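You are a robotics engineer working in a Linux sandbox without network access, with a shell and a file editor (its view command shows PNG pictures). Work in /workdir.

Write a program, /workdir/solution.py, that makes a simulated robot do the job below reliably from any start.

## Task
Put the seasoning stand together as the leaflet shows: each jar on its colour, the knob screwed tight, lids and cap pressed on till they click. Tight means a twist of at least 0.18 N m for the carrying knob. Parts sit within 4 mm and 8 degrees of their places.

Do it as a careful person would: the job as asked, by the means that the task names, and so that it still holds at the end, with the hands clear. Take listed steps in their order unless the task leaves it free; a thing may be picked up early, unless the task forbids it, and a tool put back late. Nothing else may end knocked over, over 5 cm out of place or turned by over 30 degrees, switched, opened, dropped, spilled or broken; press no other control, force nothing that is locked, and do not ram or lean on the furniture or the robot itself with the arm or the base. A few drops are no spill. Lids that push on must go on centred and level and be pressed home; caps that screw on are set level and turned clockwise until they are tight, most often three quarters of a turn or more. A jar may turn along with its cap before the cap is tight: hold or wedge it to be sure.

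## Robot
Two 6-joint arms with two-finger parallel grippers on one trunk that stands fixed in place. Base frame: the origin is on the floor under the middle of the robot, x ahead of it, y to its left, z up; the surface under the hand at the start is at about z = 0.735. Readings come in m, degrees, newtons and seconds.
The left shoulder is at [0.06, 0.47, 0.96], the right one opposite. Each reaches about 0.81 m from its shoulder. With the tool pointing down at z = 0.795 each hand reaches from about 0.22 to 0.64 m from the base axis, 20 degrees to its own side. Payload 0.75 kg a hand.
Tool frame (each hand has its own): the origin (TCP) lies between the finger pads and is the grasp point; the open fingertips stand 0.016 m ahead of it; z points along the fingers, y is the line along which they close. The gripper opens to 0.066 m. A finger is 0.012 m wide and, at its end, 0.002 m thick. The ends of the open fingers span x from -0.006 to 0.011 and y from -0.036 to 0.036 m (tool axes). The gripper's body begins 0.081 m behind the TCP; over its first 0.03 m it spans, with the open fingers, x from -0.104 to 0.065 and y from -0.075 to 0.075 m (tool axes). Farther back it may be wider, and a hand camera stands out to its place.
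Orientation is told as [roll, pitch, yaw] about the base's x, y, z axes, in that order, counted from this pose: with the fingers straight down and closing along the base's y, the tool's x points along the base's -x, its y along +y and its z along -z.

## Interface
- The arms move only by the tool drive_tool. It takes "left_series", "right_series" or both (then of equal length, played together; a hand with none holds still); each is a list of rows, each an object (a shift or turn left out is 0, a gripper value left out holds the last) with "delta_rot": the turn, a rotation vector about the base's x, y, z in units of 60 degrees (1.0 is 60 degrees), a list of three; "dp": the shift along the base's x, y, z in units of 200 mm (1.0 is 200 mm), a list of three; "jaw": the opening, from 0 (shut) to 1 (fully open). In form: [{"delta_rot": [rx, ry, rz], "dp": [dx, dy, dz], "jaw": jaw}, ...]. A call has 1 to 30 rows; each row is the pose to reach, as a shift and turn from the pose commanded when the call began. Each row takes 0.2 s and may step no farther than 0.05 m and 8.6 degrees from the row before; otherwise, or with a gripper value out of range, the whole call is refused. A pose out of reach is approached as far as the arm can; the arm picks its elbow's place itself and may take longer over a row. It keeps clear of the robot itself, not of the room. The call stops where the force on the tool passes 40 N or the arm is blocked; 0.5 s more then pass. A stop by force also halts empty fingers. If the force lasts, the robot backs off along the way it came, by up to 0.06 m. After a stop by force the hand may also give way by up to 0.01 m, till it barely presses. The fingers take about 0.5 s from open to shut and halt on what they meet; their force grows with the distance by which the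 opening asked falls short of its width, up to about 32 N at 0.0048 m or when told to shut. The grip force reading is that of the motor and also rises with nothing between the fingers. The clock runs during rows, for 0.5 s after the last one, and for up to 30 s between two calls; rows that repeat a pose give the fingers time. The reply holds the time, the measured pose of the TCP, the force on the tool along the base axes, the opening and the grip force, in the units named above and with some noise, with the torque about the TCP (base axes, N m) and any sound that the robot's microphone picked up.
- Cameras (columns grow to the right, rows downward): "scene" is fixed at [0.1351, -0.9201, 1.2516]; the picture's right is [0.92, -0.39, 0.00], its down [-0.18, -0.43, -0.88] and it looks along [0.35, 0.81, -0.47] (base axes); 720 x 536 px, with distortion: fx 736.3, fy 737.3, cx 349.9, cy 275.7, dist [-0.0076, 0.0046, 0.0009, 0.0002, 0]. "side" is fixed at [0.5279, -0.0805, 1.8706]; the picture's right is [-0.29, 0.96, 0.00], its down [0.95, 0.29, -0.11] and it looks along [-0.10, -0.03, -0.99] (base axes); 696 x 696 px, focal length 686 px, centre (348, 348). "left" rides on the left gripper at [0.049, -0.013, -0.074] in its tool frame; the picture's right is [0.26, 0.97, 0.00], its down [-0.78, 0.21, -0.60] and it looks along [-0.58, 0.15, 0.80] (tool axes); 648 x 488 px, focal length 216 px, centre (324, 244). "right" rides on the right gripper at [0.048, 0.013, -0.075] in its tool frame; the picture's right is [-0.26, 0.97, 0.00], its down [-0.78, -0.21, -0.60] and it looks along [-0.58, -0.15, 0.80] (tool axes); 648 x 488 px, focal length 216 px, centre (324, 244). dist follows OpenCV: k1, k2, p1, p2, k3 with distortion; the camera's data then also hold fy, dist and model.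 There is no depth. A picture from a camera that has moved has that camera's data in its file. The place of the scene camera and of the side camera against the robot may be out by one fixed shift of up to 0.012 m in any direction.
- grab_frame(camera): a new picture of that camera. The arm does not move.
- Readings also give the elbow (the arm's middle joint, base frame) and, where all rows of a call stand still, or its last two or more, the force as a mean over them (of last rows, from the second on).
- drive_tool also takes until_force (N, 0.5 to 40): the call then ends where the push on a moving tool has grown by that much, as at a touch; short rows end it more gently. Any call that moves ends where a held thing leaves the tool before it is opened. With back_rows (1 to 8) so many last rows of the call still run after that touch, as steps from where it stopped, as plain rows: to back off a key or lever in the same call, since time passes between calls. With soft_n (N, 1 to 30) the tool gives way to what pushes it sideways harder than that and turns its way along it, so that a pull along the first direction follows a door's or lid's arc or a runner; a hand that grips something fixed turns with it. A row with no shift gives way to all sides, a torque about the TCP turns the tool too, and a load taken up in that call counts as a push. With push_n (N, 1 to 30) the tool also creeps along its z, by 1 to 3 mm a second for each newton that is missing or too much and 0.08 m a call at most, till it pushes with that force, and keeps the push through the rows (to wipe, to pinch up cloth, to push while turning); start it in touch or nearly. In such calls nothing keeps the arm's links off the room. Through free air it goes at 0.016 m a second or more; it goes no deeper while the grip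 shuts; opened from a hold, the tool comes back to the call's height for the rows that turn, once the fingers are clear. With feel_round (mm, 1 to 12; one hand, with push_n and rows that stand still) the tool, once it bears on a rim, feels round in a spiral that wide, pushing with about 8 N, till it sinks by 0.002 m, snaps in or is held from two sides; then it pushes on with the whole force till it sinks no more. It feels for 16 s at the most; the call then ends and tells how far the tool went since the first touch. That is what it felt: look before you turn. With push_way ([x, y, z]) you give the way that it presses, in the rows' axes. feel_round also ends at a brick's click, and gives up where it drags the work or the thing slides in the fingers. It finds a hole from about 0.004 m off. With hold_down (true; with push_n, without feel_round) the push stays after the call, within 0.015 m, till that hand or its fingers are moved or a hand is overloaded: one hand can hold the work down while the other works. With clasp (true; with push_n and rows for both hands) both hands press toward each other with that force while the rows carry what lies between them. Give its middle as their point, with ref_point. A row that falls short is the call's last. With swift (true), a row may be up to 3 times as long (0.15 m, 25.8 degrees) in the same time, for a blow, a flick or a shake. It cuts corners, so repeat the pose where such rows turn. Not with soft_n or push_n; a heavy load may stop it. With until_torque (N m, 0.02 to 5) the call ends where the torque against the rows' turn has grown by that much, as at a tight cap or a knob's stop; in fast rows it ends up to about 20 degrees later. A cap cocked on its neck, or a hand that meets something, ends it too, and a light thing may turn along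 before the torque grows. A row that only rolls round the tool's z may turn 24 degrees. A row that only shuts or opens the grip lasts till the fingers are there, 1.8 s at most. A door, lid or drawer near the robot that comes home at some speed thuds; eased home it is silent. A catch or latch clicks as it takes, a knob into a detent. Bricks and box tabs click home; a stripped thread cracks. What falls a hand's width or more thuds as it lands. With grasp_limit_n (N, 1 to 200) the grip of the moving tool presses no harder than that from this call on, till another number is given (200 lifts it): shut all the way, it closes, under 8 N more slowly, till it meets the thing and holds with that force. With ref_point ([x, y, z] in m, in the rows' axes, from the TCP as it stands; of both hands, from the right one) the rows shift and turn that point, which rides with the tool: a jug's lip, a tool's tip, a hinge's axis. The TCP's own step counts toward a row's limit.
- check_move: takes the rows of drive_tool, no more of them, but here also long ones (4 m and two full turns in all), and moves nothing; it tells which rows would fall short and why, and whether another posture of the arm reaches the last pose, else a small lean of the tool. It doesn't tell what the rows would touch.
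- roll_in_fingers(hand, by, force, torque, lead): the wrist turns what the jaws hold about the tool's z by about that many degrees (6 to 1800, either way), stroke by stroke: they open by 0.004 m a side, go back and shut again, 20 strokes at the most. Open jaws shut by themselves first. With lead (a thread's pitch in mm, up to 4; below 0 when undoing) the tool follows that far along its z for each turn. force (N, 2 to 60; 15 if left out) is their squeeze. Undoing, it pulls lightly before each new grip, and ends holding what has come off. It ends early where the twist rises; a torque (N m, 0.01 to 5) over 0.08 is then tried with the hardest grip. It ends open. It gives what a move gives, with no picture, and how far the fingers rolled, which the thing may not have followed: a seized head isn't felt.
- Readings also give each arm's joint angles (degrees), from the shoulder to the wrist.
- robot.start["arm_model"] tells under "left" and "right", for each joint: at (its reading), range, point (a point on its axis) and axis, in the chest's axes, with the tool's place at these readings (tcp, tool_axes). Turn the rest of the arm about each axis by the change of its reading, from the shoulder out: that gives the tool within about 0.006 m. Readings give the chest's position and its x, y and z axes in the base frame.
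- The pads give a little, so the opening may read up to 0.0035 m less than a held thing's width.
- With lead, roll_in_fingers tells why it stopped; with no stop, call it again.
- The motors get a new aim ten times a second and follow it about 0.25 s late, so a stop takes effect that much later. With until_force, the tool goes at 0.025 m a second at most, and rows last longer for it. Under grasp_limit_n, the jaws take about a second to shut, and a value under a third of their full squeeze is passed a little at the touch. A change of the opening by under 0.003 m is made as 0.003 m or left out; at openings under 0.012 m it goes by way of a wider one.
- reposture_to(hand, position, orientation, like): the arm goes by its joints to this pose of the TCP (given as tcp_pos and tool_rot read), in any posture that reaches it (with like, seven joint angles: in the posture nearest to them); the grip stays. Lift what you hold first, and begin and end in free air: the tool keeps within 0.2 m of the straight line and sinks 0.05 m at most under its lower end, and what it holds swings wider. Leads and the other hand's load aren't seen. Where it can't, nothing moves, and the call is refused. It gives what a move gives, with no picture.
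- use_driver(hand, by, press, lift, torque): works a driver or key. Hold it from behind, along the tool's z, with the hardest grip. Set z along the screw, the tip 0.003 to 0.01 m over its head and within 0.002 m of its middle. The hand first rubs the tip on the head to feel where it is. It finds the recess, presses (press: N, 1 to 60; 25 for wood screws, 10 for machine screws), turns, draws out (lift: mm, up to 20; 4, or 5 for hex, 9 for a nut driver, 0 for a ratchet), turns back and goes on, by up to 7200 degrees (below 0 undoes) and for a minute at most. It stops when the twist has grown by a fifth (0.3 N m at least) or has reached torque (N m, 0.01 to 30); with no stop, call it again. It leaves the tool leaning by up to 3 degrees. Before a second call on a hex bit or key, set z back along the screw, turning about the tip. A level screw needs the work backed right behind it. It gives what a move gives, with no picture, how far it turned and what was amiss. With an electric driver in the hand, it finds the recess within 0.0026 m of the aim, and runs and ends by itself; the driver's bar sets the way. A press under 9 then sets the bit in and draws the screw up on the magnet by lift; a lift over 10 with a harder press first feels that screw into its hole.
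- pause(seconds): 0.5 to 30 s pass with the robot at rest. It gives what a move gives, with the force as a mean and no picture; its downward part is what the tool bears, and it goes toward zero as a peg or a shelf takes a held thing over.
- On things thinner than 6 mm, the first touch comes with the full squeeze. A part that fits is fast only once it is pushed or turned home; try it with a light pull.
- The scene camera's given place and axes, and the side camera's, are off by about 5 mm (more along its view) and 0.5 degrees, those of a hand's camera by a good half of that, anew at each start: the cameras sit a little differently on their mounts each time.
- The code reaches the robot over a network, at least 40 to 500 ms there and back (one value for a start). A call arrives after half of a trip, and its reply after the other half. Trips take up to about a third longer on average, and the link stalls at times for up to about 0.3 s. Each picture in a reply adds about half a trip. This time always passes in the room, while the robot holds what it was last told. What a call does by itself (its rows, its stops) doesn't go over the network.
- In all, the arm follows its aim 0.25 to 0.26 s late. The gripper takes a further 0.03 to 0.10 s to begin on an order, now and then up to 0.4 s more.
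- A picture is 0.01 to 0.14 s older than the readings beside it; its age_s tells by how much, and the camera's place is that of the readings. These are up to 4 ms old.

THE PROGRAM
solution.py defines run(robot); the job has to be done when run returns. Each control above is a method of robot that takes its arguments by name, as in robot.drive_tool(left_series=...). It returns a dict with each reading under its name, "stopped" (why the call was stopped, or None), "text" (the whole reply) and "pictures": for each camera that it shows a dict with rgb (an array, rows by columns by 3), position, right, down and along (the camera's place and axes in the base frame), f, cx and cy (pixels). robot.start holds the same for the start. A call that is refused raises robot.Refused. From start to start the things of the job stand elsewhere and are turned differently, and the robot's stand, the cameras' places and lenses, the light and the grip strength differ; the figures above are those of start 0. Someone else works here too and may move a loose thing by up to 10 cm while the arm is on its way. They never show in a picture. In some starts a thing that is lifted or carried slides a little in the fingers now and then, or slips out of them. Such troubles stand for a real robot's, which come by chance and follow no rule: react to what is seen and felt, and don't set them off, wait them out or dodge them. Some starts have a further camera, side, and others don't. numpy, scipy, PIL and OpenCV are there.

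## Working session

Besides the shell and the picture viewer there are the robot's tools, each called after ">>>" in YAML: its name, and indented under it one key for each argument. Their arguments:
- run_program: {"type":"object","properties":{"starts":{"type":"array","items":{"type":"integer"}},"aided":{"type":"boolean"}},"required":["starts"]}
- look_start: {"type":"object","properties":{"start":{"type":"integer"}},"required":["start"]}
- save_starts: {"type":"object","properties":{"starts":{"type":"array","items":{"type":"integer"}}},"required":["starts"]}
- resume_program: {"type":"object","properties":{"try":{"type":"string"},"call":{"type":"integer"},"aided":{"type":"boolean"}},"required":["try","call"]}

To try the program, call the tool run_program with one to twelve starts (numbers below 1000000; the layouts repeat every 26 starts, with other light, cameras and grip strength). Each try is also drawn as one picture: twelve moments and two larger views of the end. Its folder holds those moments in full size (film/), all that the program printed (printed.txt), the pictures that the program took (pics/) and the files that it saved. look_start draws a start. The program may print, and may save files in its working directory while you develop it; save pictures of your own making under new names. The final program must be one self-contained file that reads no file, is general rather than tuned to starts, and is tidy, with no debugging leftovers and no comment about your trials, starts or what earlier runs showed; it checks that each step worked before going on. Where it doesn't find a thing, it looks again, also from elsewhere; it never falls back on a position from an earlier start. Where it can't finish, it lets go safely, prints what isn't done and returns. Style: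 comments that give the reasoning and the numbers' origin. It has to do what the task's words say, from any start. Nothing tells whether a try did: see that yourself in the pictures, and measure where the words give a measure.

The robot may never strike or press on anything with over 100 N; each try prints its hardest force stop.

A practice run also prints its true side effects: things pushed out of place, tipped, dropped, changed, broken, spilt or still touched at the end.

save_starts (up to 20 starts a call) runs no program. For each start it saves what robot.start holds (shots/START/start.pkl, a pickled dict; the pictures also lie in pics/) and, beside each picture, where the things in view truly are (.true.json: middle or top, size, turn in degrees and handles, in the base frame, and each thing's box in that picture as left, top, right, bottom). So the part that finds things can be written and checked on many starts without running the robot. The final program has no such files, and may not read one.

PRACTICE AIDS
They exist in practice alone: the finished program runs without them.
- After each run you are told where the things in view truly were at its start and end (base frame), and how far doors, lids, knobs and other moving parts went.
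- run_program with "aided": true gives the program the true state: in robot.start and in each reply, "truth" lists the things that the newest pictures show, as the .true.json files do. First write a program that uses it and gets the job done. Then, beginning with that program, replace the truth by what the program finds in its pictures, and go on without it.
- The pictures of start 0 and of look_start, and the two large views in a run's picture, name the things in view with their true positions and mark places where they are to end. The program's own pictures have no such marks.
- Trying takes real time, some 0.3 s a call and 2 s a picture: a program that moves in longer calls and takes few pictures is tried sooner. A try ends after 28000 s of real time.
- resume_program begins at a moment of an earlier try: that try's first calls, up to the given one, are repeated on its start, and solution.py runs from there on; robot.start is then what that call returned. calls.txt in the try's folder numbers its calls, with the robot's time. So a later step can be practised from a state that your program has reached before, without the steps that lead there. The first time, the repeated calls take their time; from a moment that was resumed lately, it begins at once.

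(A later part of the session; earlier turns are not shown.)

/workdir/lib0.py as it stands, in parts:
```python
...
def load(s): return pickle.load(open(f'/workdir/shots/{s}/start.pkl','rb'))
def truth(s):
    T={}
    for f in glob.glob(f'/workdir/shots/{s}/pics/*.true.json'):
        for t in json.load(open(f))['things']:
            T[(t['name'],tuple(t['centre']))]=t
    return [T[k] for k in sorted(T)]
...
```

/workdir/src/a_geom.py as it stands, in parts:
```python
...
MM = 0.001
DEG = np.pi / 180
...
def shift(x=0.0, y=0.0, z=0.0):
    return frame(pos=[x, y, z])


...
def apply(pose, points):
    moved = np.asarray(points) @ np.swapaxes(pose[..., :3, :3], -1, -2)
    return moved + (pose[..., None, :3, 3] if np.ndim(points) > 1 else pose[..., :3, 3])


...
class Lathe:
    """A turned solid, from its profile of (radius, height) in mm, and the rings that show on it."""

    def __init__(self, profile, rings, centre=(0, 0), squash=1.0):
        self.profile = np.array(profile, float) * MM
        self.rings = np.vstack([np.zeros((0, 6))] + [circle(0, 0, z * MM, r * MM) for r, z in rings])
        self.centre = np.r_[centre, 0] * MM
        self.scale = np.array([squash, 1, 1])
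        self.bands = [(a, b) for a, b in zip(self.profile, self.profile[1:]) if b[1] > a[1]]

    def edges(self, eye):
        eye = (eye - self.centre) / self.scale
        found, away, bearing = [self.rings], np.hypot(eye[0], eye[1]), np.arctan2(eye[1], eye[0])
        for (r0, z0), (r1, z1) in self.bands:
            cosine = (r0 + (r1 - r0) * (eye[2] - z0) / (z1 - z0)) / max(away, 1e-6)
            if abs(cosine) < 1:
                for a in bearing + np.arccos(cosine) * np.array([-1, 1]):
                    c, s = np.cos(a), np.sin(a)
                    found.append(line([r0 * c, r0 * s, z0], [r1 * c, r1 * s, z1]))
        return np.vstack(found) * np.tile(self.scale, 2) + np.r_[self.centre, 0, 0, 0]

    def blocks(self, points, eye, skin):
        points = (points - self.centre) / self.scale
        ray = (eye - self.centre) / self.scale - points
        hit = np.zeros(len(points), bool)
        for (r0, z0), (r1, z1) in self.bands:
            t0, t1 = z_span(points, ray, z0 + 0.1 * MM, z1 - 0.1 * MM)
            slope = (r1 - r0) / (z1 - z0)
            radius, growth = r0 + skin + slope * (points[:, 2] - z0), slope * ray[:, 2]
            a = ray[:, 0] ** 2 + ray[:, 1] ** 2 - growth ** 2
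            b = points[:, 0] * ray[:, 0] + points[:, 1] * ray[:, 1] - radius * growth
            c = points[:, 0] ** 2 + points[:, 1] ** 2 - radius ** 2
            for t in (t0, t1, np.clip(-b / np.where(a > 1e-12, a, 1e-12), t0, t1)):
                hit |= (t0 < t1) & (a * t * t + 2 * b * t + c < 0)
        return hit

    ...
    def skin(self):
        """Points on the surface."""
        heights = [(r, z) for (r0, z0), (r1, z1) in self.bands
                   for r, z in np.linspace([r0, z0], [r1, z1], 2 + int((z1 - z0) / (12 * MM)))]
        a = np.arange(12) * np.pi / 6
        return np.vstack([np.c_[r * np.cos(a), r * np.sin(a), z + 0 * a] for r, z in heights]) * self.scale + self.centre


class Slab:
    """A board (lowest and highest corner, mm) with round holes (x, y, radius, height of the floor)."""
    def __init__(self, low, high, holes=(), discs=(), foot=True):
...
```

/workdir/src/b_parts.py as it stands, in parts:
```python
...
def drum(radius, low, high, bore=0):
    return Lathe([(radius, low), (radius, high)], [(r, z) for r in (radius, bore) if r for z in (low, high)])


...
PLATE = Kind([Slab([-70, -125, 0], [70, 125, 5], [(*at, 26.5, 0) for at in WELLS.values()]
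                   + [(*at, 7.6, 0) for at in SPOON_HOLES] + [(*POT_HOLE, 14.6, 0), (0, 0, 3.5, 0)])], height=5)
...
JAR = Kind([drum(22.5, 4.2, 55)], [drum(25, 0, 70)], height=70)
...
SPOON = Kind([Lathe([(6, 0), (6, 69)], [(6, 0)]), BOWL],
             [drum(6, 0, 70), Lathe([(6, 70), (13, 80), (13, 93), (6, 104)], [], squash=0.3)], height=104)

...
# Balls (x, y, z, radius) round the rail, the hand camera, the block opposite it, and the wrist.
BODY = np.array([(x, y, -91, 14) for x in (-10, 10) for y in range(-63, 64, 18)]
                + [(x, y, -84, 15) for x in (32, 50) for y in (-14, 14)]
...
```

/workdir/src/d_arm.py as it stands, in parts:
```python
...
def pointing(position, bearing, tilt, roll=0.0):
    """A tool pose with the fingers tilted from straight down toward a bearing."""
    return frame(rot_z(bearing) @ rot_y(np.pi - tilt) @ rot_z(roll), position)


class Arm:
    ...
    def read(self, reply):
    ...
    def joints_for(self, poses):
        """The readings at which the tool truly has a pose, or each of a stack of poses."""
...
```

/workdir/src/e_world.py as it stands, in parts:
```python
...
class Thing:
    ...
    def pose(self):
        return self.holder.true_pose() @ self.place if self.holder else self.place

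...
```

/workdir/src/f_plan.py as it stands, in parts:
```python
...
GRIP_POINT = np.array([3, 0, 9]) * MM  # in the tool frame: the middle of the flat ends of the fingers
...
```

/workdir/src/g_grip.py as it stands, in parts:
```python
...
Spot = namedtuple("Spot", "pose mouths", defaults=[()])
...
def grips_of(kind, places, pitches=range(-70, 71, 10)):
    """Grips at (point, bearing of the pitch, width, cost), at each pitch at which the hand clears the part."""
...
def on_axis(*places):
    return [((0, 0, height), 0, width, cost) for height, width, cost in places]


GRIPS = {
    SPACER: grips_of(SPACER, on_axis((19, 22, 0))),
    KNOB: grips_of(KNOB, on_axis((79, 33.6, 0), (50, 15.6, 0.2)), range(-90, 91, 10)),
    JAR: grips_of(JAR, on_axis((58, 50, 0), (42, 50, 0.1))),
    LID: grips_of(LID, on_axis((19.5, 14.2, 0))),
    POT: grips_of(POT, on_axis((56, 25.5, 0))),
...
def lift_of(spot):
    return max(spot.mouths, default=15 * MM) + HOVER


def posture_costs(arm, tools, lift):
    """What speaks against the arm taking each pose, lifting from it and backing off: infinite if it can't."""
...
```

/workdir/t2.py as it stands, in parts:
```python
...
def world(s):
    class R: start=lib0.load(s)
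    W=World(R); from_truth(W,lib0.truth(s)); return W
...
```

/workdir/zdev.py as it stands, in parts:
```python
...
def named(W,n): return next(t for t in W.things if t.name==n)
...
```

```bash
cd /workdir && cat src/g_grip.py zdev.py x1.py t2.py mk.sh dev.py
```

```text
# ---------------------------------------------------------------- choosing grips
# Neither arm reaches everything, and parts may lie on their side. So a part may have to be set down
# on the way, and taken again differently or by the other hand.

# Where a part rests, and the heights above it at which its foot passes into something narrow.
Spot = namedtuple("Spot", "pose mouths", defaults=[()])
# The tool's pose in the part's frame, the width between the fingers, and what speaks against it.
Grip = namedtuple("Grip", "pose width cost")
SPINS = frame(rot_z(np.arange(24) * 15 * DEG))
BACK_OFF = 45 * MM  # along the fingers, to come free of a part
HOVER = 10 * MM


def grips_of(kind, places, pitches=range(-70, 71, 10)):
    """Grips at (point, bearing of the pitch, width, cost), at each pitch at which the hand clears the part."""
    found = []
    for point, bearing, width, cost in places:
        for pitch in pitches:
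            pose = pointing(np.array(point) * MM, bearing * DEG, pitch * DEG) @ shift(*-GRIP_POINT)
            balls = hand_balls((width + 6) * MM)
            if (distance_to(kind, np.eye(4), apply(pose, balls[:, :3])) - balls[:, 3]).min() > 0.5 * MM:
                found.append(Grip(pose, width * MM, cost + (pitch / 90) ** 2))
    return found


def on_axis(*places):
    return [((0, 0, height), 0, width, cost) for height, width, cost in places]


GRIPS = {
    SPACER: grips_of(SPACER, on_axis((19, 22, 0))),
    KNOB: grips_of(KNOB, on_axis((79, 33.6, 0), (50, 15.6, 0.2)), range(-90, 91, 10)),
    JAR: grips_of(JAR, on_axis((58, 50, 0), (42, 50, 0.1))),
    LID: grips_of(LID, on_axis((19.5, 14.2, 0))),
    POT: grips_of(POT, on_axis((56, 25.5, 0))),
    CAP: grips_of(CAP, on_axis((12.5, 30, 0))),
    SPOON: grips_of(SPOON, [((0, 0, 61), bearing, 12, 0) for bearing in range(0, 360, 15)]),
    # The plate is taken by a web between two holes, or between a hole and its edge.
    PLATE: grips_of(PLATE, [(point, bearing + half, width, cost) for half in (0, 180) for point, bearing, width, cost in (
        ((-10.4, 24.6, 5), -55.3, 57.4, 0), ((-10.4, -24.6, 5), 55.3, 57.4, 0), ((0, 56, 5), -90, 17, 0.3),
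        ((0, -56, 5), 90, 17, 0.3), ((-35, 0, 5), 0, 59, 0.1))], range(-50, 51, 5)),
}


def spins_of(kind):
    return SPINS[:1] if kind in (PLATE, SPOON) else SPINS


def squared(kind, pose):
    """A round part's pose, spun about its axis so that one of its grips closes level."""
    if kind in (PLATE, SPOON):
        return pose
    axis = pose[:3, 2]
    across = unit(np.cross(axis, UP if abs(axis[2]) < 0.995 else [1, 0, 0]))
    return frame(np.array([np.cross(across, axis), across, axis]).T, pose[:3, 3])


def lift_of(spot):
    return max(spot.mouths, default=15 * MM) + HOVER


def posture_costs(arm, tools, lift):
    """What speaks against the arm taking each pose, lifting from it and backing off: infinite if it can't."""
    q = arm.joints_for(np.stack([tools, shift(0, 0, lift) @ tools, tools @ shift(0, 0, -BACK_OFF)]))
    room, bend = leeway(q).min(0), (q[..., 2] - CRANK).min(0).clip(DEG)
    tilt = np.arccos(-tools[..., 2, 2].clip(-1, 1))
    # A nearly straight elbow magnifies the motors' tremor.
    cost = ((tilt / (60 * DEG)) ** 2 + (22 * DEG / bend) ** 2 + 0.3 * (q[0, ..., 5] / (90 * DEG)) ** 2
            + 0.3 * (q[0, ..., 3] / (45 * DEG)) ** 2 + np.exp(-room.clip(0) / (4 * DEG)))
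    return np.where(room > 0, cost, np.inf)


def crowding(world, thing, tools, width, spot):
    """What the neighbours have against each tool pose, and the opening that suits it best."""
    stations = tools[:, None] @ frame(pos=np.outer([0, 0.25, 0.6, 1], [0, 0, -BACK_OFF]))
    lifted = frame(pos=np.outer([0.4, 1], [0, 0, lift_of(spot)])) @ tools[:, None]
    loaded = clearance(world, lifted, hand_balls(width), [thing]).min(1)
    costs, openings = [], np.minimum(width + np.array([16, 9]) * MM, FULLY_OPEN)
    for opening, narrow in zip(openings, (0, 0.25)):
        room = np.minimum(clearance(world, stations, hand_balls(opening), [thing]).min(1), loaded)
        costs.append(np.where(room > 1 * MM, narrow + (4.5 * MM / room.clip(1 * MM)) ** 2, np.inf))
    return np.min(costs, 0), openings[np.argmin(costs, 0)]


def best_hold(world, thing, arm, grip, spot):
    """The cost of a grip at a spot, with the tool's pose in the part's frame and the opening."""
    poses = spins_of(thing.kind) @ grip.pose
    costs = posture_costs(arm, spot.pose @ poses, lift_of(spot))
    order = [k for k in np.argsort(costs) if np.isfinite(costs[k])]
    best = np.inf, poses[0], FULLY_OPEN
    for batch in (order[:3], order[3:9], order[9:]):
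        if batch and costs[batch[0]] < best[0] - 0.2:
            more, openings = crowding(world, thing, spot.pose @ poses[batch], grip.width, spot)
            k = np.argmin(costs[batch] + more)
            best = min(best, (costs[batch[k]] + more[k], poses[batch[k]], openings[k]), key=lambda hold: hold[0])
    return best


def plan_move(world, thing, goal, stops, barred=()):
    """The cheapest chain of up to three moves to the goal, by way of the spots that stops() lists.

    Gives the first move (arm, grip, opening, where to) and the chain's cost. The neighbours are costly to
    check, so that is done only for the chain that seems best, till the best is one that has been checked.
    """
    choices = [(arm, grip) for arm in world.arms for grip in GRIPS[thing.kind]]
    tools = spins_of(thing.kind) @ np.array([grip.pose for grip in GRIPS[thing.kind]])[:, None]
    own = np.array([grip.cost + 1.5 + 3 * barred.count((arm, id(grip))) for arm, grip in choices])
    spots, holds = [Spot(squared(thing.kind, thing.pose), thing.mouths), goal], {}
    costs = np.zeros((0, len(choices)))
    for lap in range(2):
        costs = np.vstack([costs] + [np.concatenate([posture_costs(arm, spot.pose @ tools, lift_of(spot)).min(1)
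                                                     for arm in world.arms]) for spot in spots[len(costs):]])
        while True:
            edges = (costs[:, None] + costs[None] + own).min(2)
            np.fill_diagonal(edges, 0)
            chains = edges[0][:, None] + edges + edges[:, 1]
            a, b = np.unravel_index(chains.argmin(), chains.shape)
            chain = list(dict.fromkeys([0, a, b, 1]))
            moves = [(i, j, np.argmin(costs[i] + costs[j] + own)) for i, j in zip(chain, chain[1:])]
            unchecked = [(k, g) for i, j, g in moves for k in (i, j) if (k, g) not in holds]
            if not unchecked or not np.isfinite(chains[a, b]):
                break
            for k, g in unchecked:
                holds[k, g] = best_hold(world, thing, *choices[g], spots[k])
                costs[k, g] = holds[k, g][0]
        if chains[a, b] < 4.5 or lap:
            break
        spots += stops()
    if not np.isfinite(chains[a, b]):
        return None
    (_, j, g), (arm, grip) = moves[0], choices[moves[0][2]]
    return Move(arm, grip, inverse(thing.pose) @ spots[0].pose @ holds[0, g][1], holds[0, g][2], spots[j], chains[a, b])


Move = namedtuple("Move", "arm grip tool opening to cost")


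def parking_spots(world, thing):
    """Free places on the bare table between the robot and the mat."""
    found = []
    ways = [np.eye(3)]
    if thing.pose[2, 2] < 0.5:
        ways += [rot_z(bearing * DEG) @ rot_y(np.arccos(thing.pose[2, 2])) for bearing in range(0, 360, 45)]
    for x, y, rot in itertools.product((0.29, 0.335), np.arange(-0.24, 0.25, 0.06), ways):
        points = apply(frame(rot), thing.kind.skin - thing.kind.middle)
        pose = frame(rot, [x, y, TABLE_TOP - points[:, 2].min()]) @ shift(*-thing.kind.middle)
        others = [other for other in world.known() if other is not thing]
        if min(distance_to(other.kind, other.pose, apply(pose, thing.kind.skin)).min() for other in others) > 20 * MM:
            found.append(Spot(squared(thing.kind, pose)))
    return found


# ================= development harness =================
import pickle,time,os,traceback
np.set_printoptions(linewidth=200,suppress=True,precision=1)
SC=np.r_[[MM]*3,[DEG]*3]
class Rec:
    def __init__(s,robot): s.r=robot; s.start=robot.start; s.Refused=robot.Refused; s.n=0; s.log=[]; s.truth=robot.start.get('truth'); s.t0=time.time()
    def __getattr__(s,k):
        if k.startswith('__'): raise AttributeError(k)
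        def call(**kw):
            out=getattr(s.r,k)(**kw); s.n+=1
            if out.get('truth'): s.truth=out['truth']
            s.log.append((s.n,k,kw,{a:b for a,b in out.items() if a!='pictures'}))
            if out.get('stopped'): print('   [%d] STOP'%s.n,out['stopped'])
            for l in out.get('text','').split('\n'):
                if k!='grab_frame' and not any(l.startswith(p) for p in ('t:','left_','right_','chest','left joints','right joints','stopped','stops so far')) and l.strip(): print('   [%d] >'%s.n,l[:300])
            return out
        return call
def overlay(W,view,things,k=1.5):
    im=cv2.resize(view.rgb[...,::-1],None,fx=k,fy=k,interpolation=cv2.INTER_CUBIC)
    for t,col in zip(things,[(255,255,0),(255,0,255),(0,255,255),(0,0,255),(0,255,0)]*9):
        P,T=visible_edges(view,t.seen(),W.covers(view,t),spacing=5)
        for u in (view.project(P)+0.5)*k-0.5: cv2.circle(im,(int(u[0]*16),int(u[1]*16)),13,col,-1,cv2.LINE_AA,4)
    return im
def snap(W,view,tag=''):
    im=overlay(W,view,list(view.fits)); cv2.putText(im,'%d %s '%(W.robot.n,tag)+' '.join('%s %.2f'%(t.name,f.share) for t,f in view.fits.items()),(5,22),0,0.7,(255,255,255),2)
    cv2.imwrite('s%04d.jpg'%W.robot.n,im[:560],[1,88])
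def save(W,name):
    r=W.robot
    for o in [W]+W.arms: o.robot=None
    pickle.dump((r.n,{k:getattr(W,k) for k in ('cov',)},[{k:(v.name if isinstance(v,Thing) else v) for k,v in a.__dict__.items()} for a in W.arms],[{k:(v.side if isinstance(v,Arm) else v.name if isinstance(v,Thing) else v) for k,v in t.__dict__.items() if k!='kind'} for t in W.things]),open(name+'.state','wb'))
    for o in [W]+W.arms: o.robot=r
    print('== saved',name,'at call',r.n)
KINDS=dict(bench=BENCH,plate=PLATE,spacer=SPACER,knob=KNOB,sugar=JAR,chilli=JAR,pickle=JAR,peanut=JAR,lid=LID,pot=POT,cap=CAP,spoon=SPOON)
def restore(robot,path):
    n,w,arms,things=pickle.load(open(path,'rb')); W=World.__new__(World); W.__dict__.update(w); W.robot=robot; robot.n=n; W.rng=np.random.default_rng(0); W.arms=[]; W.things=[]
    for d in arms: a=Arm.__new__(Arm); a.__dict__.update(d); a.robot=robot; W.arms.append(a)
    W.left,W.right=W.arms
    for d in things: t=Thing.__new__(Thing); t.__dict__.update(d); t.kind=KINDS[t.name.split()[0]]; t.holder=t.holder and getattr(W,t.holder); W.things.append(t)
    W.bench=W.things[0]
    for a in W.arms: a.held=a.held and named(W,a.held)
    return W
def named(W,n): return next(t for t in W.things if t.name==n)
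def from_truth(W,T):
    pl=next(t for t in T if 'plate' in t['name'])['centre']
    W.put(W.bench,shift(pl[0]-0.1129,pl[1]-0.2847,MAT_TOP),spread([2*MM,2*MM,0],[0,0,0.3*DEG])); cnt={}
    for t in sorted(T,key=lambda t:-t['centre'][1]):
        n=next(k for k in KINDS if k in t['name']); kind=KINDS[n]
        if n in('lid','spoon'): cnt[n]=cnt.get(n,0)+1; n+=' %d'%cnt[n]
        th=W.add(n,kind); c=np.array(t['centre'])
        W.put(th,shift(c[0],c[1],t['foot_top_z'][0]) if t['tilt']<5 else frame(rot_z((t['yaw']+90)*DEG)@rot_y(t['tilt']*DEG),c)@shift(0,0,-kind.height/2),spread([2*MM,2*MM,0.4*MM],[0.3*DEG,0.3*DEG,0.3*DEG if kind is PLATE else 0]))
def tell(W,n):
    for t in W.robot.truth:
        if n in t['name']: print('    truth',t['name'],np.array(t['centre'])/MM,'tilt',t['tilt'],'yaw',t['yaw'])
def run(robot):
    R=Rec(robot)
    try: main(R)
    except Exception: print(traceback.format_exc())
    pickle.dump(R.log,open('log.pkl','wb')); print('calls',R.n,'real',round(time.time()-R.t0),'cpu',round(time.process_time()))
def look(W,a,*th,tag=''):
    v=W.look(a,*th); snap(W,v,tag); return v
def inhand(t):
    p=t.place; ax=p[:3,2]; return 'foot %s axis %s'%(p[:3,3]/MM,np.arcsin(ax)/DEG)
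def grip_pose(part,h,bearing,tilt,roll=0):
    T=pointing(apply(part,[0,0,h]),bearing,tilt,roll); return T@shift(*-GRIP_POINT)
def bearing(a,p): d=p-SHOULDERS[a.side]; return np.arctan2(d[1],d[0])
def take(W,a,t,h,tilt,width,b=None):
    G=lambda: grip_pose(t.pose,h,bearing(a,t.middle) if b is None else b,tilt)
    a.opening=min(FULLY_OPEN,width+20*MM)
    travel(W,a,G()@shift(0,0,-0.07)); look(W,a,t,tag='far')
    glide(a,G()@shift(0,0,-0.03)); look(W,a,t,tag='near'); print('est',t.name,t.middle/MM); tell(W,t.name.split()[0])
    n=W.robot.n; settle(a,G()@shift(0,0,-0.025),within=1.5*MM); glide(a,G()); print(' after glide',miss_at(a,G(),GRIP_POINT)/SC); ok=settle(a,G(),within=1.2*MM); print(' settled',ok,W.robot.n-n,miss_at(a,G(),GRIP_POINT)/SC)
    look(W,a,t,tag='at')
    a.grip(0); print(' width',a.width,a.reply[a.side+'_gripper_force'],'moved',miss_at(a,G(),GRIP_POINT)/SC)
    W.put(t,t.pose,spread(1.5*MM,2*DEG),a); a.held=t; print(' ',inhand(t)); look(W,a,t,tag='shut'); print(' ',inhand(t))
    glide(a,shift(0,0,0.04)@a.true_pose()); W.doubt(t,spread(1*MM,2*DEG)); look(W,a,t,tag='lifted'); print(' ',inhand(t),a.width)
def over(W,a,t,goal,b=None):
    T=goal@inverse(t.place); d=T[:3,0]; want=(bearing(a,goal[:3,3]) if b is None else b)
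    return nudge(np.r_[0,0,0,0,0,wrap(want+np.pi-np.arctan2(d[1],d[0]))],goal[:3,3])@T
def rel(W,t):
    p=inverse(W.bench.pose)@t.pose; return 'foot %s tilt %s'%(p[:3,3]/MM,np.arcsin(p[:2,2])/DEG)
def main(R):
    try: print(len(open('/workdir/V.pkl','rb').read()),os.getcwd())
    except Exception as e: print(e)
    W=World(R); from_truth(W,R.truth); a=W.right
    travel(W,W.left,pointing([0.3,0.45,1.0],0,0))
    for p,b in (([0.42,-0.12,0.96],40),([0.40,-0.25,0.93],10)): travel(W,a,pointing(p,b*DEG,5*DEG)); look(W,a)
    t=named(W,'spacer'); take(W,a,t,22*MM,12*DEG,22*MM)
    B=lambda z:W.bench.pose@shift(0,0,z*MM)
    travel(W,a,over(W,a,t,B(85))); look(W,a,t); print(rel(W,t),inhand(t))
    for z in (75,70):
        n=R.n; ok=settle(a,over(W,a,t,B(z)),t.place[:3,3],(0.6*MM,0.6*MM,1.5*MM)); print(ok,R.n-n,rel(W,t)); look(W,a,t); print('  ->',rel(W,t),inhand(t))
    save(W,'above')
    for z in (66,63,60,55,45,35,25):
        glide(a,over(W,a,t,B(z)),pressing=True); print(z,rel(W,t),a.force); W.doubt(t,spread(0.5*MM,1*DEG)); look(W,a,t); print('  ->',rel(W,t),inhand(t)); tell(W,'spacer')
        if t.pose[2,3]>MAT_TOP+(z+8)*MM: break
    a.grip(0.04); glide(a,a.true_pose()@shift(0,0,-0.06)); look(W,a); tell(W,'spacer')
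from dev import *
exec(open('zdev.py').read())
import lib0,time
def world(s):
    class R: start=lib0.load(s)
    W=World(R); from_truth(W,lib0.truth(s)); return W
def desc(W,t,m):
    if m is None: return 'NONE'
    T=t.pose@m.tool; q=m.arm.joints_for(T); gp=apply(m.grip.pose,GRIP_POINT)
    return '%s at%s pitch %d q%s op %d cost %.1f to %s z%.1f'%(m.arm.side,(gp/MM).round(),round(np.arcsin(-m.grip.pose[2,0])/DEG),(q/DEG).round(),m.opening/MM,m.cost,(m.to.pose[:3,3]/MM).round(),m.to.pose[2,2])
if __name__=='__main__':
  print({k:len(GRIPS[v]) for k,v in KINDS.items() if v in GRIPS})
  for s in map(int,sys.argv[1:]):
    W=world(s); B=lambda x,y,z:W.bench.pose@shift(x*MM,y*MM,z*MM); print('start',s)
    steps=[('spacer',Spot(B(0,0,19.5),(47.7*MM,))),('plate',Spot(B(0,0,49.5),(17.7*MM,))),('knob',Spot(B(0,0,54.5),(12.7*MM,)))]+[(n,Spot(B(*WELLS[n],10),(44.5*MM,9.5*MM))) for n in WELLS]
    steps+=[('lid %d'%(k+1),Spot(B(*WELLS[n],73),(7*MM,))) for k,n in enumerate(('chilli','peanut','pickle','sugar'))]+[('spoon %d'%(4-k),Spot(B(*SPOON_HOLES[j],10),(44.5*MM,9.5*MM))) for k,j in enumerate((2,0,3,1))]+[('pot',Spot(B(*POT_HOLE,10),(44.5*MM,9.5*MM)))]
    for n,goal in steps:
        t=named(W,n)
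        stops=(lambda:parking_spots(W,t)) if t.kind is not SPOON else (lambda:[Spot(B(*at,z)@frame(rot_z(a*DEG)),mo) for at,z,mo in [(c,0,(15.5*MM,)) for c in COLLARS]+[(c,10,(44.5*MM,9.5*MM)) for c in SPOON_HOLES] for a in range(0,360,30) if all(np.linalg.norm(o.pose[:2,3]-B(*at,z)[:2,3])>0.01 for o in W.things if o is not t)])
        for k in range(3):
            t0=time.time(); m=plan_move(W,t,goal,stops); print(' ',n,desc(W,t,m),'%.1fs'%(time.time()-t0))
            if m is None or m.to is goal: break
            t.place=m.to.pose; t.mouths=m.to.mouths
        t.place=goal.pose
#!/bin/bash
cd /workdir; cat src/[a-y]_*.py zdev.py "$@" > solution.py; python -m py_compile solution.py && wc -l solution.py
import pickle,sys,glob
for f in sorted(glob.glob('/workdir/src/[a-y]_*.py')): exec(compile(open(f).read(),f,'exec'))
np.set_printoptions(linewidth=200,suppress=True,precision=2)
```

View /workdir/start0/pics/000_scene.png

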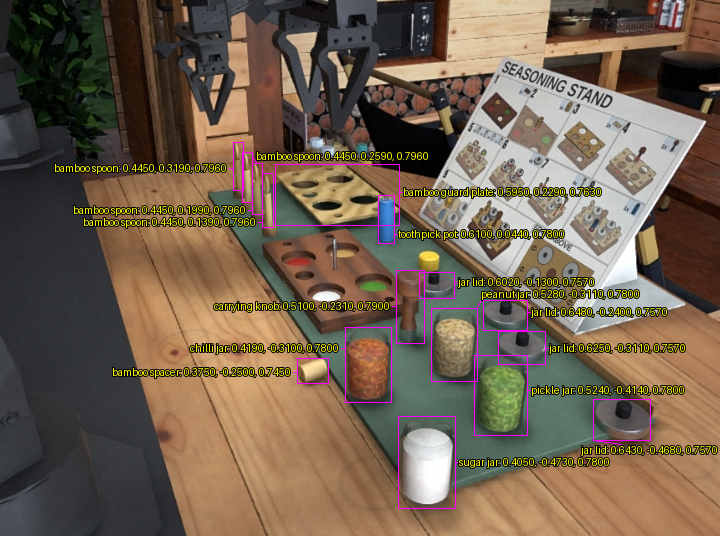

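View /workdir/start0/pics/000_side.png

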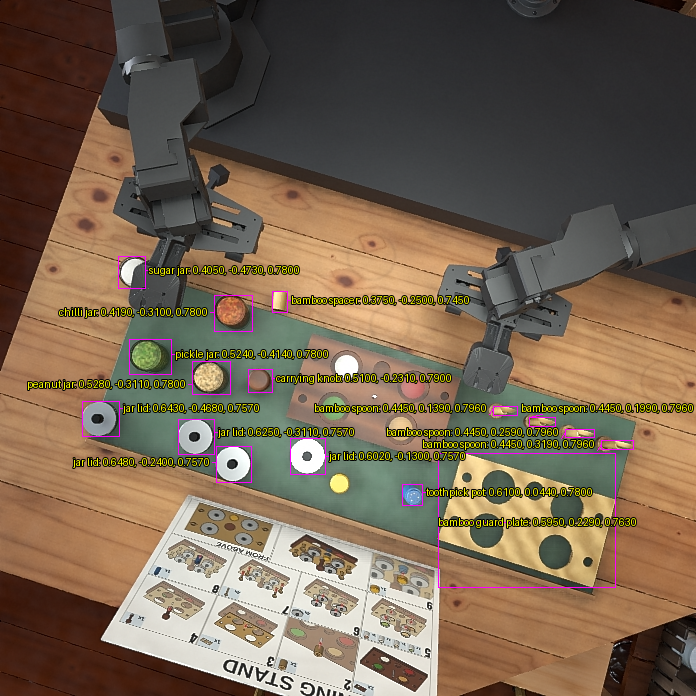

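```bash
cd /workdir && cat lib0.py mont.py && python - <<'E'
import lib0,numpy as np
for t in lib0.truth(0): print(t)
E
ls runs; ls v | head -50
```

```text
import pickle, cv2, numpy as np, json,glob
def load(s): return pickle.load(open(f'/workdir/shots/{s}/start.pkl','rb'))
def truth(s):
    T={}
    for f in glob.glob(f'/workdir/shots/{s}/pics/*.true.json'):
        for t in json.load(open(f))['things']:
            T[(t['name'],tuple(t['centre']))]=t
    return [T[k] for k in sorted(T)]
def proj(p,X):
    d=np.asarray(X,float)-p['position']
    x=d@p['right'];y=d@p['down'];z=d@p['along']
    x=x/z;y=y/z
    if 'dist' in p:
        k1,k2,p1,p2,k3=p['dist'];r=x*x+y*y;g=1+k1*r+k2*r*r+k3*r**3
        x,y=x*g+2*p1*x*y+p2*(r+2*x*x),y*g+p1*(r+2*y*y)+2*p2*x*y
    return np.stack([p['f']*x+p['cx'],p.get('fy',p['f'])*y+p['cy']],-1)
def ortho(p,z,x0=0.25,x1=0.8,y0=-0.6,y1=0.6,res=0.001):
    xs=np.arange(x1,x0,-res);ys=np.arange(y1,y0,-res)
    X=np.stack(list(np.meshgrid(xs,ys,indexing='ij'))+[np.full((len(xs),len(ys)),z)],-1)
    uv=proj(p,X).astype(np.float32)
    return cv2.remap(np.ascontiguousarray(p['rgb'][...,::-1]),uv[...,0],uv[...,1],cv2.INTER_CUBIC)
import sys,glob,cv2,numpy as np
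d=sorted(glob.glob('/workdir/runs/'+sys.argv[1]+'*'))[-1]; fs=sorted(glob.glob(d+'/s*.jpg'))
sel=eval(sys.argv[2]) if len(sys.argv)>2 else None
if isinstance(sel,slice): fs=fs[sel]
elif isinstance(sel,tuple): fs=[f for f in fs if sel[0]<=int(f[-8:-4])<=sel[1]]
elif sel: fs=[f for f in fs if int(f[-8:-4]) in sel]
n=int(sys.argv[3]) if len(sys.argv)>3 else 3
ims=[cv2.imread(f) for f in fs]; print(len(ims)); ims+=[0*ims[0]]*(-len(ims)%n)
M=np.vstack([np.hstack(ims[i:i+n]) for i in range(0,len(ims),n)]); k=min(1,1800/M.shape[1],1800/M.shape[0])
cv2.imwrite('/workdir/v/a.png',cv2.resize(M,None,fx=k,fy=k,interpolation=cv2.INTER_AREA))
{'name': 'bamboo guard plate', 'centre': [0.595, 0.229, 0.763], 'size': [0.25, 0.14, 0.005], 'yaw': -90.0, 'tilt': 0, 'foot_top_z': [0.761, 0.766], 'box': [314, 241, 441, 305]}
{'name': 'bamboo spacer', 'centre': [0.375, -0.25, 0.745], 'size': [0.022, 0.022, 0.03], 'yaw': -82.0, 'tilt': 90, 'foot_top_z': [0.731, 0.76], 'box': [50, 64, 91, 98]}
{'name': 'bamboo spoon', 'centre': [0.445, 0.139, 0.796], 'size': [0.026, 0.012, 0.103], 'yaw': -90.0, 'tilt': 0, 'foot_top_z': [0.745, 0.848], 'box': [359, 202, 382, 239]}
{'name': 'bamboo spoon', 'centre': [0.445, 0.199, 0.796], 'size': [0.026, 0.012, 0.103], 'yaw': -90.0, 'tilt': 0, 'foot_top_z': [0.745, 0.848]}
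{'name': 'bamboo spoon', 'centre': [0.445, 0.259, 0.796], 'size': [0.026, 0.012, 0.103], 'yaw': -90.0, 'tilt': 0, 'foot_top_z': [0.745, 0.848], 'box': [427, 218, 449, 238]}
{'name': 'bamboo spoon', 'centre': [0.445, 0.319, 0.796], 'size': [0.026, 0.012, 0.103], 'yaw': -90.0, 'tilt': 0, 'foot_top_z': [0.745, 0.848], 'box': [458, 225, 500, 263]}
{'name': 'carrying knob', 'centre': [0.51, -0.231, 0.79], 'size': [0.034, 0.034, 0.09], 'yaw': -90.0, 'tilt': 0, 'foot_top_z': [0.745, 0.835]}
{'name': 'chilli jar', 'centre': [0.419, -0.31, 0.78], 'size': [0.05, 0.05, 0.07], 'yaw': -52.0, 'tilt': 0, 'foot_top_z': [0.745, 0.815], 'box': [0, 85, 58, 143]}
{'name': 'jar lid', 'centre': [0.602, -0.13, 0.757], 'size': [0.056, 0.056, 0.025], 'yaw': -179.0, 'tilt': 0, 'foot_top_z': [0.745, 0.77]}
{'name': 'jar lid', 'centre': [0.625, -0.311, 0.757], 'size': [0.056, 0.056, 0.025], 'yaw': -90.0, 'tilt': 0, 'foot_top_z': [0.745, 0.77], 'box': [95, 247, 111, 251]}
{'name': 'jar lid', 'centre': [0.643, -0.468, 0.757], 'size': [0.056, 0.056, 0.025], 'yaw': -154.0, 'tilt': 0, 'foot_top_z': [0.745, 0.77]}
{'name': 'jar lid', 'centre': [0.648, -0.24, 0.757], 'size': [0.056, 0.056, 0.025], 'yaw': -89.0, 'tilt': 0, 'foot_top_z': [0.745, 0.77], 'box': [124, 249, 159, 266]}
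{'name': 'peanut jar', 'centre': [0.528, -0.311, 0.78], 'size': [0.05, 0.05, 0.07], 'yaw': -90.0, 'tilt': 0, 'foot_top_z': [0.745, 0.815]}
{'name': 'pickle jar', 'centre': [0.524, -0.414, 0.78], 'size': [0.05, 0.05, 0.07], 'yaw': -74.0, 'tilt': 0, 'foot_top_z': [0.745, 0.815]}
{'name': 'sugar jar', 'centre': [0.405, -0.473, 0.78], 'size': [0.05, 0.05, 0.07], 'yaw': 106.0, 'tilt': 0, 'foot_top_z': [0.745, 0.815]}
{'name': 'toothpick pot', 'centre': [0.61, 0.044, 0.78], 'size': [0.026, 0.025, 0.07], 'yaw': -162.0, 'tilt': 0, 'foot_top_z': [0.745, 0.815], 'box': [280, 259, 297, 294]}
004_start0
005_start0
005_start20
005_start8
006_start0
007_start8
008_start1
008_start8
009_start1
009_start20
009_start8
a.png
b.png
c.png
o0.png
o1.png
o2.png
```

```bash
cd /workdir && export OMP_NUM_THREADS=1 OPENBLAS_NUM_THREADS=1 && python - <<'E'
import re
p='src/b_parts.py'; s=open(p).read()
s=s.replace("[drum(6, 0, 70), Lathe([(6, 70), (13, 80), (13, 93), (6, 104)], [], squash=0.3)], height=104)","[drum(6, 0, 70), Slab([-4.5, -9, 70], [4.5, 9, 104]), Slab([-4.5, -13, 77], [4.5, 13, 97])], height=104)")
s=s.replace("(x, y, -91, 14) for x in (-10, 10)","(x, y, -95, 14) for x in (-10, 10)")
open(p,'w').write(s)
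p='src/a_geom.py'; s=open(p).read()
s=s.replace("def __init__(self, profile, rings, centre=(0, 0), squash=1.0):","def __init__(self, profile, rings, centre=(0, 0)):").replace("        self.scale = np.array([squash, 1, 1])\n","")
s=s.replace("eye = (eye - self.centre) / self.scale\n","eye = eye - self.centre\n").replace("np.vstack(found) * np.tile(self.scale, 2) + ","np.vstack(found) + ")
s=s.replace("""        points = (points - self.centre) / self.scale
        ray = (eye - self.centre) / self.scale - points
""","""        points, ray = points - self.centre, eye - points
""").replace(" * self.scale + self.centre"," + self.centre")
open(p,'w').write(s)
p='src/g_grip.py'; s=open(p).read()
s=s.replace("JAR: grips_of(JAR, on_axis((58, 50, 0), (42, 50, 0.1))),","JAR: grips_of(JAR, on_axis((58, 50, 0), (42, 50, 0.1), (65, 50, 0.3))),")
s=s.replace("pitches=range(-70, 71, 10)","pitches=range(-70, 71, 7)")
open(p,'w').write(s)
E
grep -n "scale" src/a_geom.py; python - <<'E'
import sys; sys.argv=['x']
exec(open('/workdir/t2.py').read().split("if __name__")[0])
for g in GRIPS[PLATE]: print((apply(g.pose,GRIP_POINT)/MM).round(),round(np.arctan2(g.pose[1,2],g.pose[0,2])/DEG),round(np.arccos(-g.pose[2,2])/DEG),end=' | ')
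W=world(13); t=named(W,'plate'); goal=Spot(W.bench.pose@shift(0,0,.0495),(17.7*MM,))
for g in GRIPS[PLATE]:
    c=[posture_costs(W.left,(sp.pose@g.pose)[None],lift_of(sp))[0] for sp in (Spot(t.pose),goal)]
    if np.isfinite(c).any(): print('\n',(apply(g.pose,GRIP_POINT)/MM).round(),round(np.arctan2(g.pose[1,2],g.pose[0,2])/DEG),round(np.arccos(-g.pose[2,2])/DEG),np.array(c),end='')
E
```

```text
[-10.  25.   5.] 125 25 | [-10.  25.   5.] 125 20 | [-10.  25.   5.] 125 15 | [-10.  25.   5.] 125 10 | [-10.  25.   5.] 125 5 | [-10.  25.   5.] -55 0 | [-10.  25.   5.] -55 5 | [-10.  25.   5.] -55 10 | [-10.  25.   5.] -55 15 | [-10.  25.   5.] -55 20 | [-10.  25.   5.] -55 25 | [-10. -25.   5.] -125 25 | [-10. -25.   5.] -125 20 | [-10. -25.   5.] -125 15 | [-10. -25.   5.] -125 10 | [-10. -25.   5.] -125 5 | [-10. -25.   5.] 55 0 | [-10. -25.   5.] 55 5 | [-10. -25.   5.] 55 10 | [-10. -25.   5.] 55 15 | [-10. -25.   5.] 55 20 | [-10. -25.   5.] 55 25 | [ 0. 56.  5.] 90 35 | [ 0. 56.  5.] 90 30 | [ 0. 56.  5.] 90 25 | [ 0. 56.  5.] 90 20 | [ 0. 56.  5.] 90 15 | [ 0. 56.  5.] 90 10 | [ 0. 56.  5.] 90 5 | [ 0. 56.  5.] -90 0 | [ 0. 56.  5.] -90 5 | [ 0. 56.  5.] -90 10 | [ 0. 56.  5.] -90 15 | [ 0. 56.  5.] -90 20 | [ 0. 56.  5.] -90 25 | [ 0. 56.  5.] -90 30 | [ 0. 56.  5.] -90 35 | [ 0. 56.  5.] -90 40 | [ 0. 56.  5.] -90 45 | [ 0. 56.  5.] -90 50 | [  0. -56.   5.] -90 35 | [  0. -56.   5.] -90 30 | [  0. -56.   5.] -90 25 | [  0. -56.   5.] -90 20 | [  0. -56.   5.] -90 15 | [  0. -56.   5.] -90 10 | [  0. -56.   5.] -90 5 | [  0. -56.   5.] 90 0 | [  0. -56.   5.] 90 5 | [  0. -56.   5.] 90 10 | [  0. -56.   5.] 90 15 | [  0. -56.   5.] 90 20 | [  0. -56.   5.] 90 25 | [  0. -56.   5.] 90 30 | [  0. -56.   5.] 90 35 | [  0. -56.   5.] 90 40 | [  0. -56.   5.] 90 45 | [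  0. -56.   5.] 90 50 | [-35.   0.   5.] 180 35 | [-35.   0.   5.] 180 30 | [-35.   0.   5.] 180 25 | [-35.   0.   5.] 180 20 | [-35.   0.   5.] 180 15 | [-35.   0.   5.] 180 10 | [-35.   0.   5.] 180 5 | [-35.   0.   5.] 0 0 | [-35.   0.   5.] 0 5 | [-35.   0.   5.] 0 10 | [-35.   0.   5.] 0 15 | [-35.   0.   5.] 0 20 | [-35.   0.   5.] 0 25 | [-35.   0.   5.] 0 30 | [-35.   0.   5.] 0 35 | [-35.   0.   5.] 0 40 | [-35.   0.   5.] 0 45 | [-35.   0.   5.] 0 50 | [-10.  25.   5.] -55 25 | [-10.  25.   5.] -55 20 | [-10.  25.   5.] -55 15 | [-10.  25.   5.] -55 10 | [-10.  25.   5.] -55 5 | [-10.  25.   5.] 125 0 | [-10.  25.   5.] 125 5 | [-10.  25.   5.] 125 10 | [-10.  25.   5.] 125 15 | [-10.  25.   5.] 125 20 | [-10.  25.   5.] 125 25 | [-10. -25.   5.] 55 25 | [-10. -25.   5.] 55 20 | [-10. -25.   5.] 55 15 | [-10. -25.   5.] 55 10 | [-10. -25.   5.] 55 5 | [-10. -25.   5.] -125 0 | [-10. -25.   5.] -125 5 | [-10. -25.   5.] -125 10 | [-10. -25.   5.] -125 15 | [-10. -25.   5.] -125 20 | [-10. -25.   5.] -125 25 | [ 0. 56.  5.] -90 35 | [ 0. 56.  5.] -90 30 | [ 0. 56.  5.] -90 25 | [ 0. 56.  5.] -90 20 | [ 0. 56.  5.] -90 15 | [ 0. 56.  5.] -90 10 | [ 0. 56.  5.] -90 5 | [ 0. 56.  5.] 90 0 | [ 0. 56.  5.] 90 5 | [ 0. 56.  5.] 90 10 | [ 0. 56.  5.] 90 15 | [ 0. 56.  5.] 90 20 | [ 0. 56.  5.] 90 25 | [ 0. 56.  5.] 90 30 | [ 0. 56.  5.] 90 35 | [ 0. 56.  5.] 90 40 | [ 0. 56.  5.] 90 45 | [ 0. 56.  5.] 90 50 | [  0. -56.   5.] 90 35 | [  0. -56.   5.] 90 30 | [  0. -56.   5.] 90 25 | [  0. -56.   5.] 90 20 | [  0. -56.   5.] 90 15 | [  0. -56.   5.] 90 10 | [  0. -56.   5.] 90 5 | [  0. -56.   5.] -90 0 | [  0. -56.   5.] -90 5 | [  0. -56.   5.] -90 10 | [  0. -56.   5.] -90 15 | [  0. -56.   5.] -90 20 | [  0. -56.   5.] -90 25 | [  0. -56.   5.] -90 30 | [  0. -56.   5.]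 -90 35 | [  0. -56.   5.] -90 40 | [  0. -56.   5.] -90 45 | [  0. -56.   5.] -90 50 | [-35.   0.   5.] 0 35 | [-35.   0.   5.] 0 30 | [-35.   0.   5.] 0 25 | [-35.   0.   5.] 0 20 | [-35.   0.   5.] 0 15 | [-35.   0.   5.] 0 10 | [-35.   0.   5.] 0 5 | [-35.   0.   5.] 180 0 | [-35.   0.   5.] 180 5 | [-35.   0.   5.] 180 10 | [-35.   0.   5.] 180 15 | [-35.   0.   5.] 180 20 | [-35.   0.   5.] 180 25 | [-35.   0.   5.] 180 30 | [-35.   0.   5.] 180 35 | [-35.   0.   5.] 180 40 | [-35.   0.   5.] 180 45 | [-35.   0.   5.] 180 50 | 
 [-10.  25.   5.] -55 15 [1.6 inf]
 [-10.  25.   5.] -55 20 [0.8 inf]
 [-10.  25.   5.] -55 25 [0.7 inf]
 [-35.   0.   5.] 0 10 [ 2. inf]
 [-35.   0.   5.] 0 15 [0.8 inf]
 [-35.   0.   5.] 0 20 [0.5 inf]
 [-35.   0.   5.] 0 25 [0.5 inf]
 [-35.   0.   5.] 0 30 [0.6 inf]
 [-35.   0.   5.] 0 35 [0.8 inf]
 [-35.   0.   5.] 0 40 [1.2 inf]
 [-35.   0.   5.] 0 45 [1.7 inf]
 [-10.  25.   5.] -55 25 [1.2 inf]
 [-10.  25.   5.] -55 20 [1.4 inf]
 [-10.  25.   5.] -55 15 [1.9 inf]
 [-35.   0.   5.] 0 35 [1.2 inf]
 [-35.   0.   5.] 0 30 [1.1 inf]
 [-35.   0.   5.] 0 25 [1.1 inf]
 [-35.   0.   5.] 0 20 [1.2 inf]
 [-35.   0.   5.] 0 15 [1.4 inf]
 [-35.   0.   5.] 0 10 [2.1 inf]
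```

```bash
cd /workdir && export OMP_NUM_THREADS=1 OPENBLAS_NUM_THREADS=1 && python - <<'E'
import sys; sys.argv=['x']
exec(open('/workdir/t2.py').read().split("if __name__")[0])
W=world(13); t=named(W,'plate'); goal=Spot(W.bench.pose@shift(0,0,.0495),(17.7*MM,)); print(t.pose[:3,3],goal.pose[:3,3])
for pt,b in (((0,56,5),-90),((-10.4,24.6,5),-55.3)):
  for p in (30,40,50):
    g=pointing(np.array(pt)*MM,b*DEG,p*DEG)@shift(*-GRIP_POINT)
    print(pt,p,[(W.left.joints_for(sp.pose@g)/DEG).round() for sp in (Spot(t.pose),goal)])
for s in range(26):
    T=lib0.truth(s); print(s,next(t for t in T if 'plate' in t['name'])['centre'][:2],end=' ')
print(lib0.load(0)['arm_model']['left'])
E
```

```text
[0.6 0.2 0.8] [ 0.5 -0.1  0.8]
(0, 56, 5) 30 [array([-13.,  72.,  27., -30.,  76.,  83.]), array([-42.,  77.,  11., -23.,  72.,  52.])]
(0, 56, 5) 40 [array([-10.,  71.,  33., -42.,  73.,  92.]), array([-39.,  79.,  11., -33.,  66.,  58.])]
(0, 56, 5) 50 [array([ -8.,  72.,  35., -53.,  73.,  99.]), array([-37.,  70.,  33., -49.,  53.,  75.])]
(-10.4, 24.6, 5) 30 [array([-19.,  55.,  62., -26.,  41.,  52.]), array([-49.,  77.,  11.,  -3.,  62.,   7.])]
(-10.4, 24.6, 5) 40 [array([-18.,  53.,  71., -48.,  32.,  74.]), array([-49.,  65.,  39.,  -7.,  36.,  11.])]
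(-10.4, 24.6, 5) 50 [array([-16.,  52.,  78., -77.,  30., 103.]), array([-49.,  60.,  55., -18.,  16.,  22.])]
0 [0.595, 0.229] 1 [0.595, 0.229] 2 [0.595, 0.329] 3 [0.595, 0.229] 4 [0.595, 0.229] 5 [0.595, 0.229] 6 [0.595, 0.229] 7 [0.595, 0.429] 8 [0.595, 0.229] 9 [0.595, 0.179] 10 [0.595, 0.279] 11 [0.595, 0.229] 12 [0.595, 0.229] 13 [0.645, 0.179] 14 [0.595, 0.279] 15 [0.595, 0.279] 16 [0.595, 0.229] 17 [0.595, 0.229] 18 [0.595, 0.179] 19 [0.595, 0.179] 20 [0.595, 0.229] 21 [0.595, 0.229] 22 [0.595, 0.229] 23 [0.595, 0.229] 24 [0.595, 0.229] 25 [0.595, 0.229] {'at': [55.16, 31.94, 0.0, 56.82, 0.07, 92.64, 54.81], 'range': [[-175.0, 175.0], [-104.0, 70.0], [0.0, 0.0], [2.0, 178.0], [-175.0, 175.0], [-105.0, 126.0], [-175.0, 175.0]], 'point': [[0.06, 0.47, -0.048], [0.06, 0.47, 0.0], [0.06, 0.47, 0.0], [0.1795, 0.2983, 0.2231], [0.2937, 0.1341, 0.2274], [0.3509, 0.0521, 0.2296], [0.3493, 0.0541, 0.1248]], 'axis': [[0.0, 0.0, -1.0], [0.8208, 0.5712, 0.0], [0.0, 0.0, 0.0], [0.8208, 0.5712, 0.0], [-0.5711, 0.8206, -0.0216], [0.8208, 0.5712, -0.0012], [0.015, -0.0194, 0.9997]], 'slides': [False, False, False, False, False, False, False], 'tcp': [0.3479, 0.0559, 0.0299], 'tool_axes': [[-0.9999, 0.0054, 0.0143], [0.0056, 0.9998, 0.0193], [-0.0142, 0.0194, -0.9997]]}
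```

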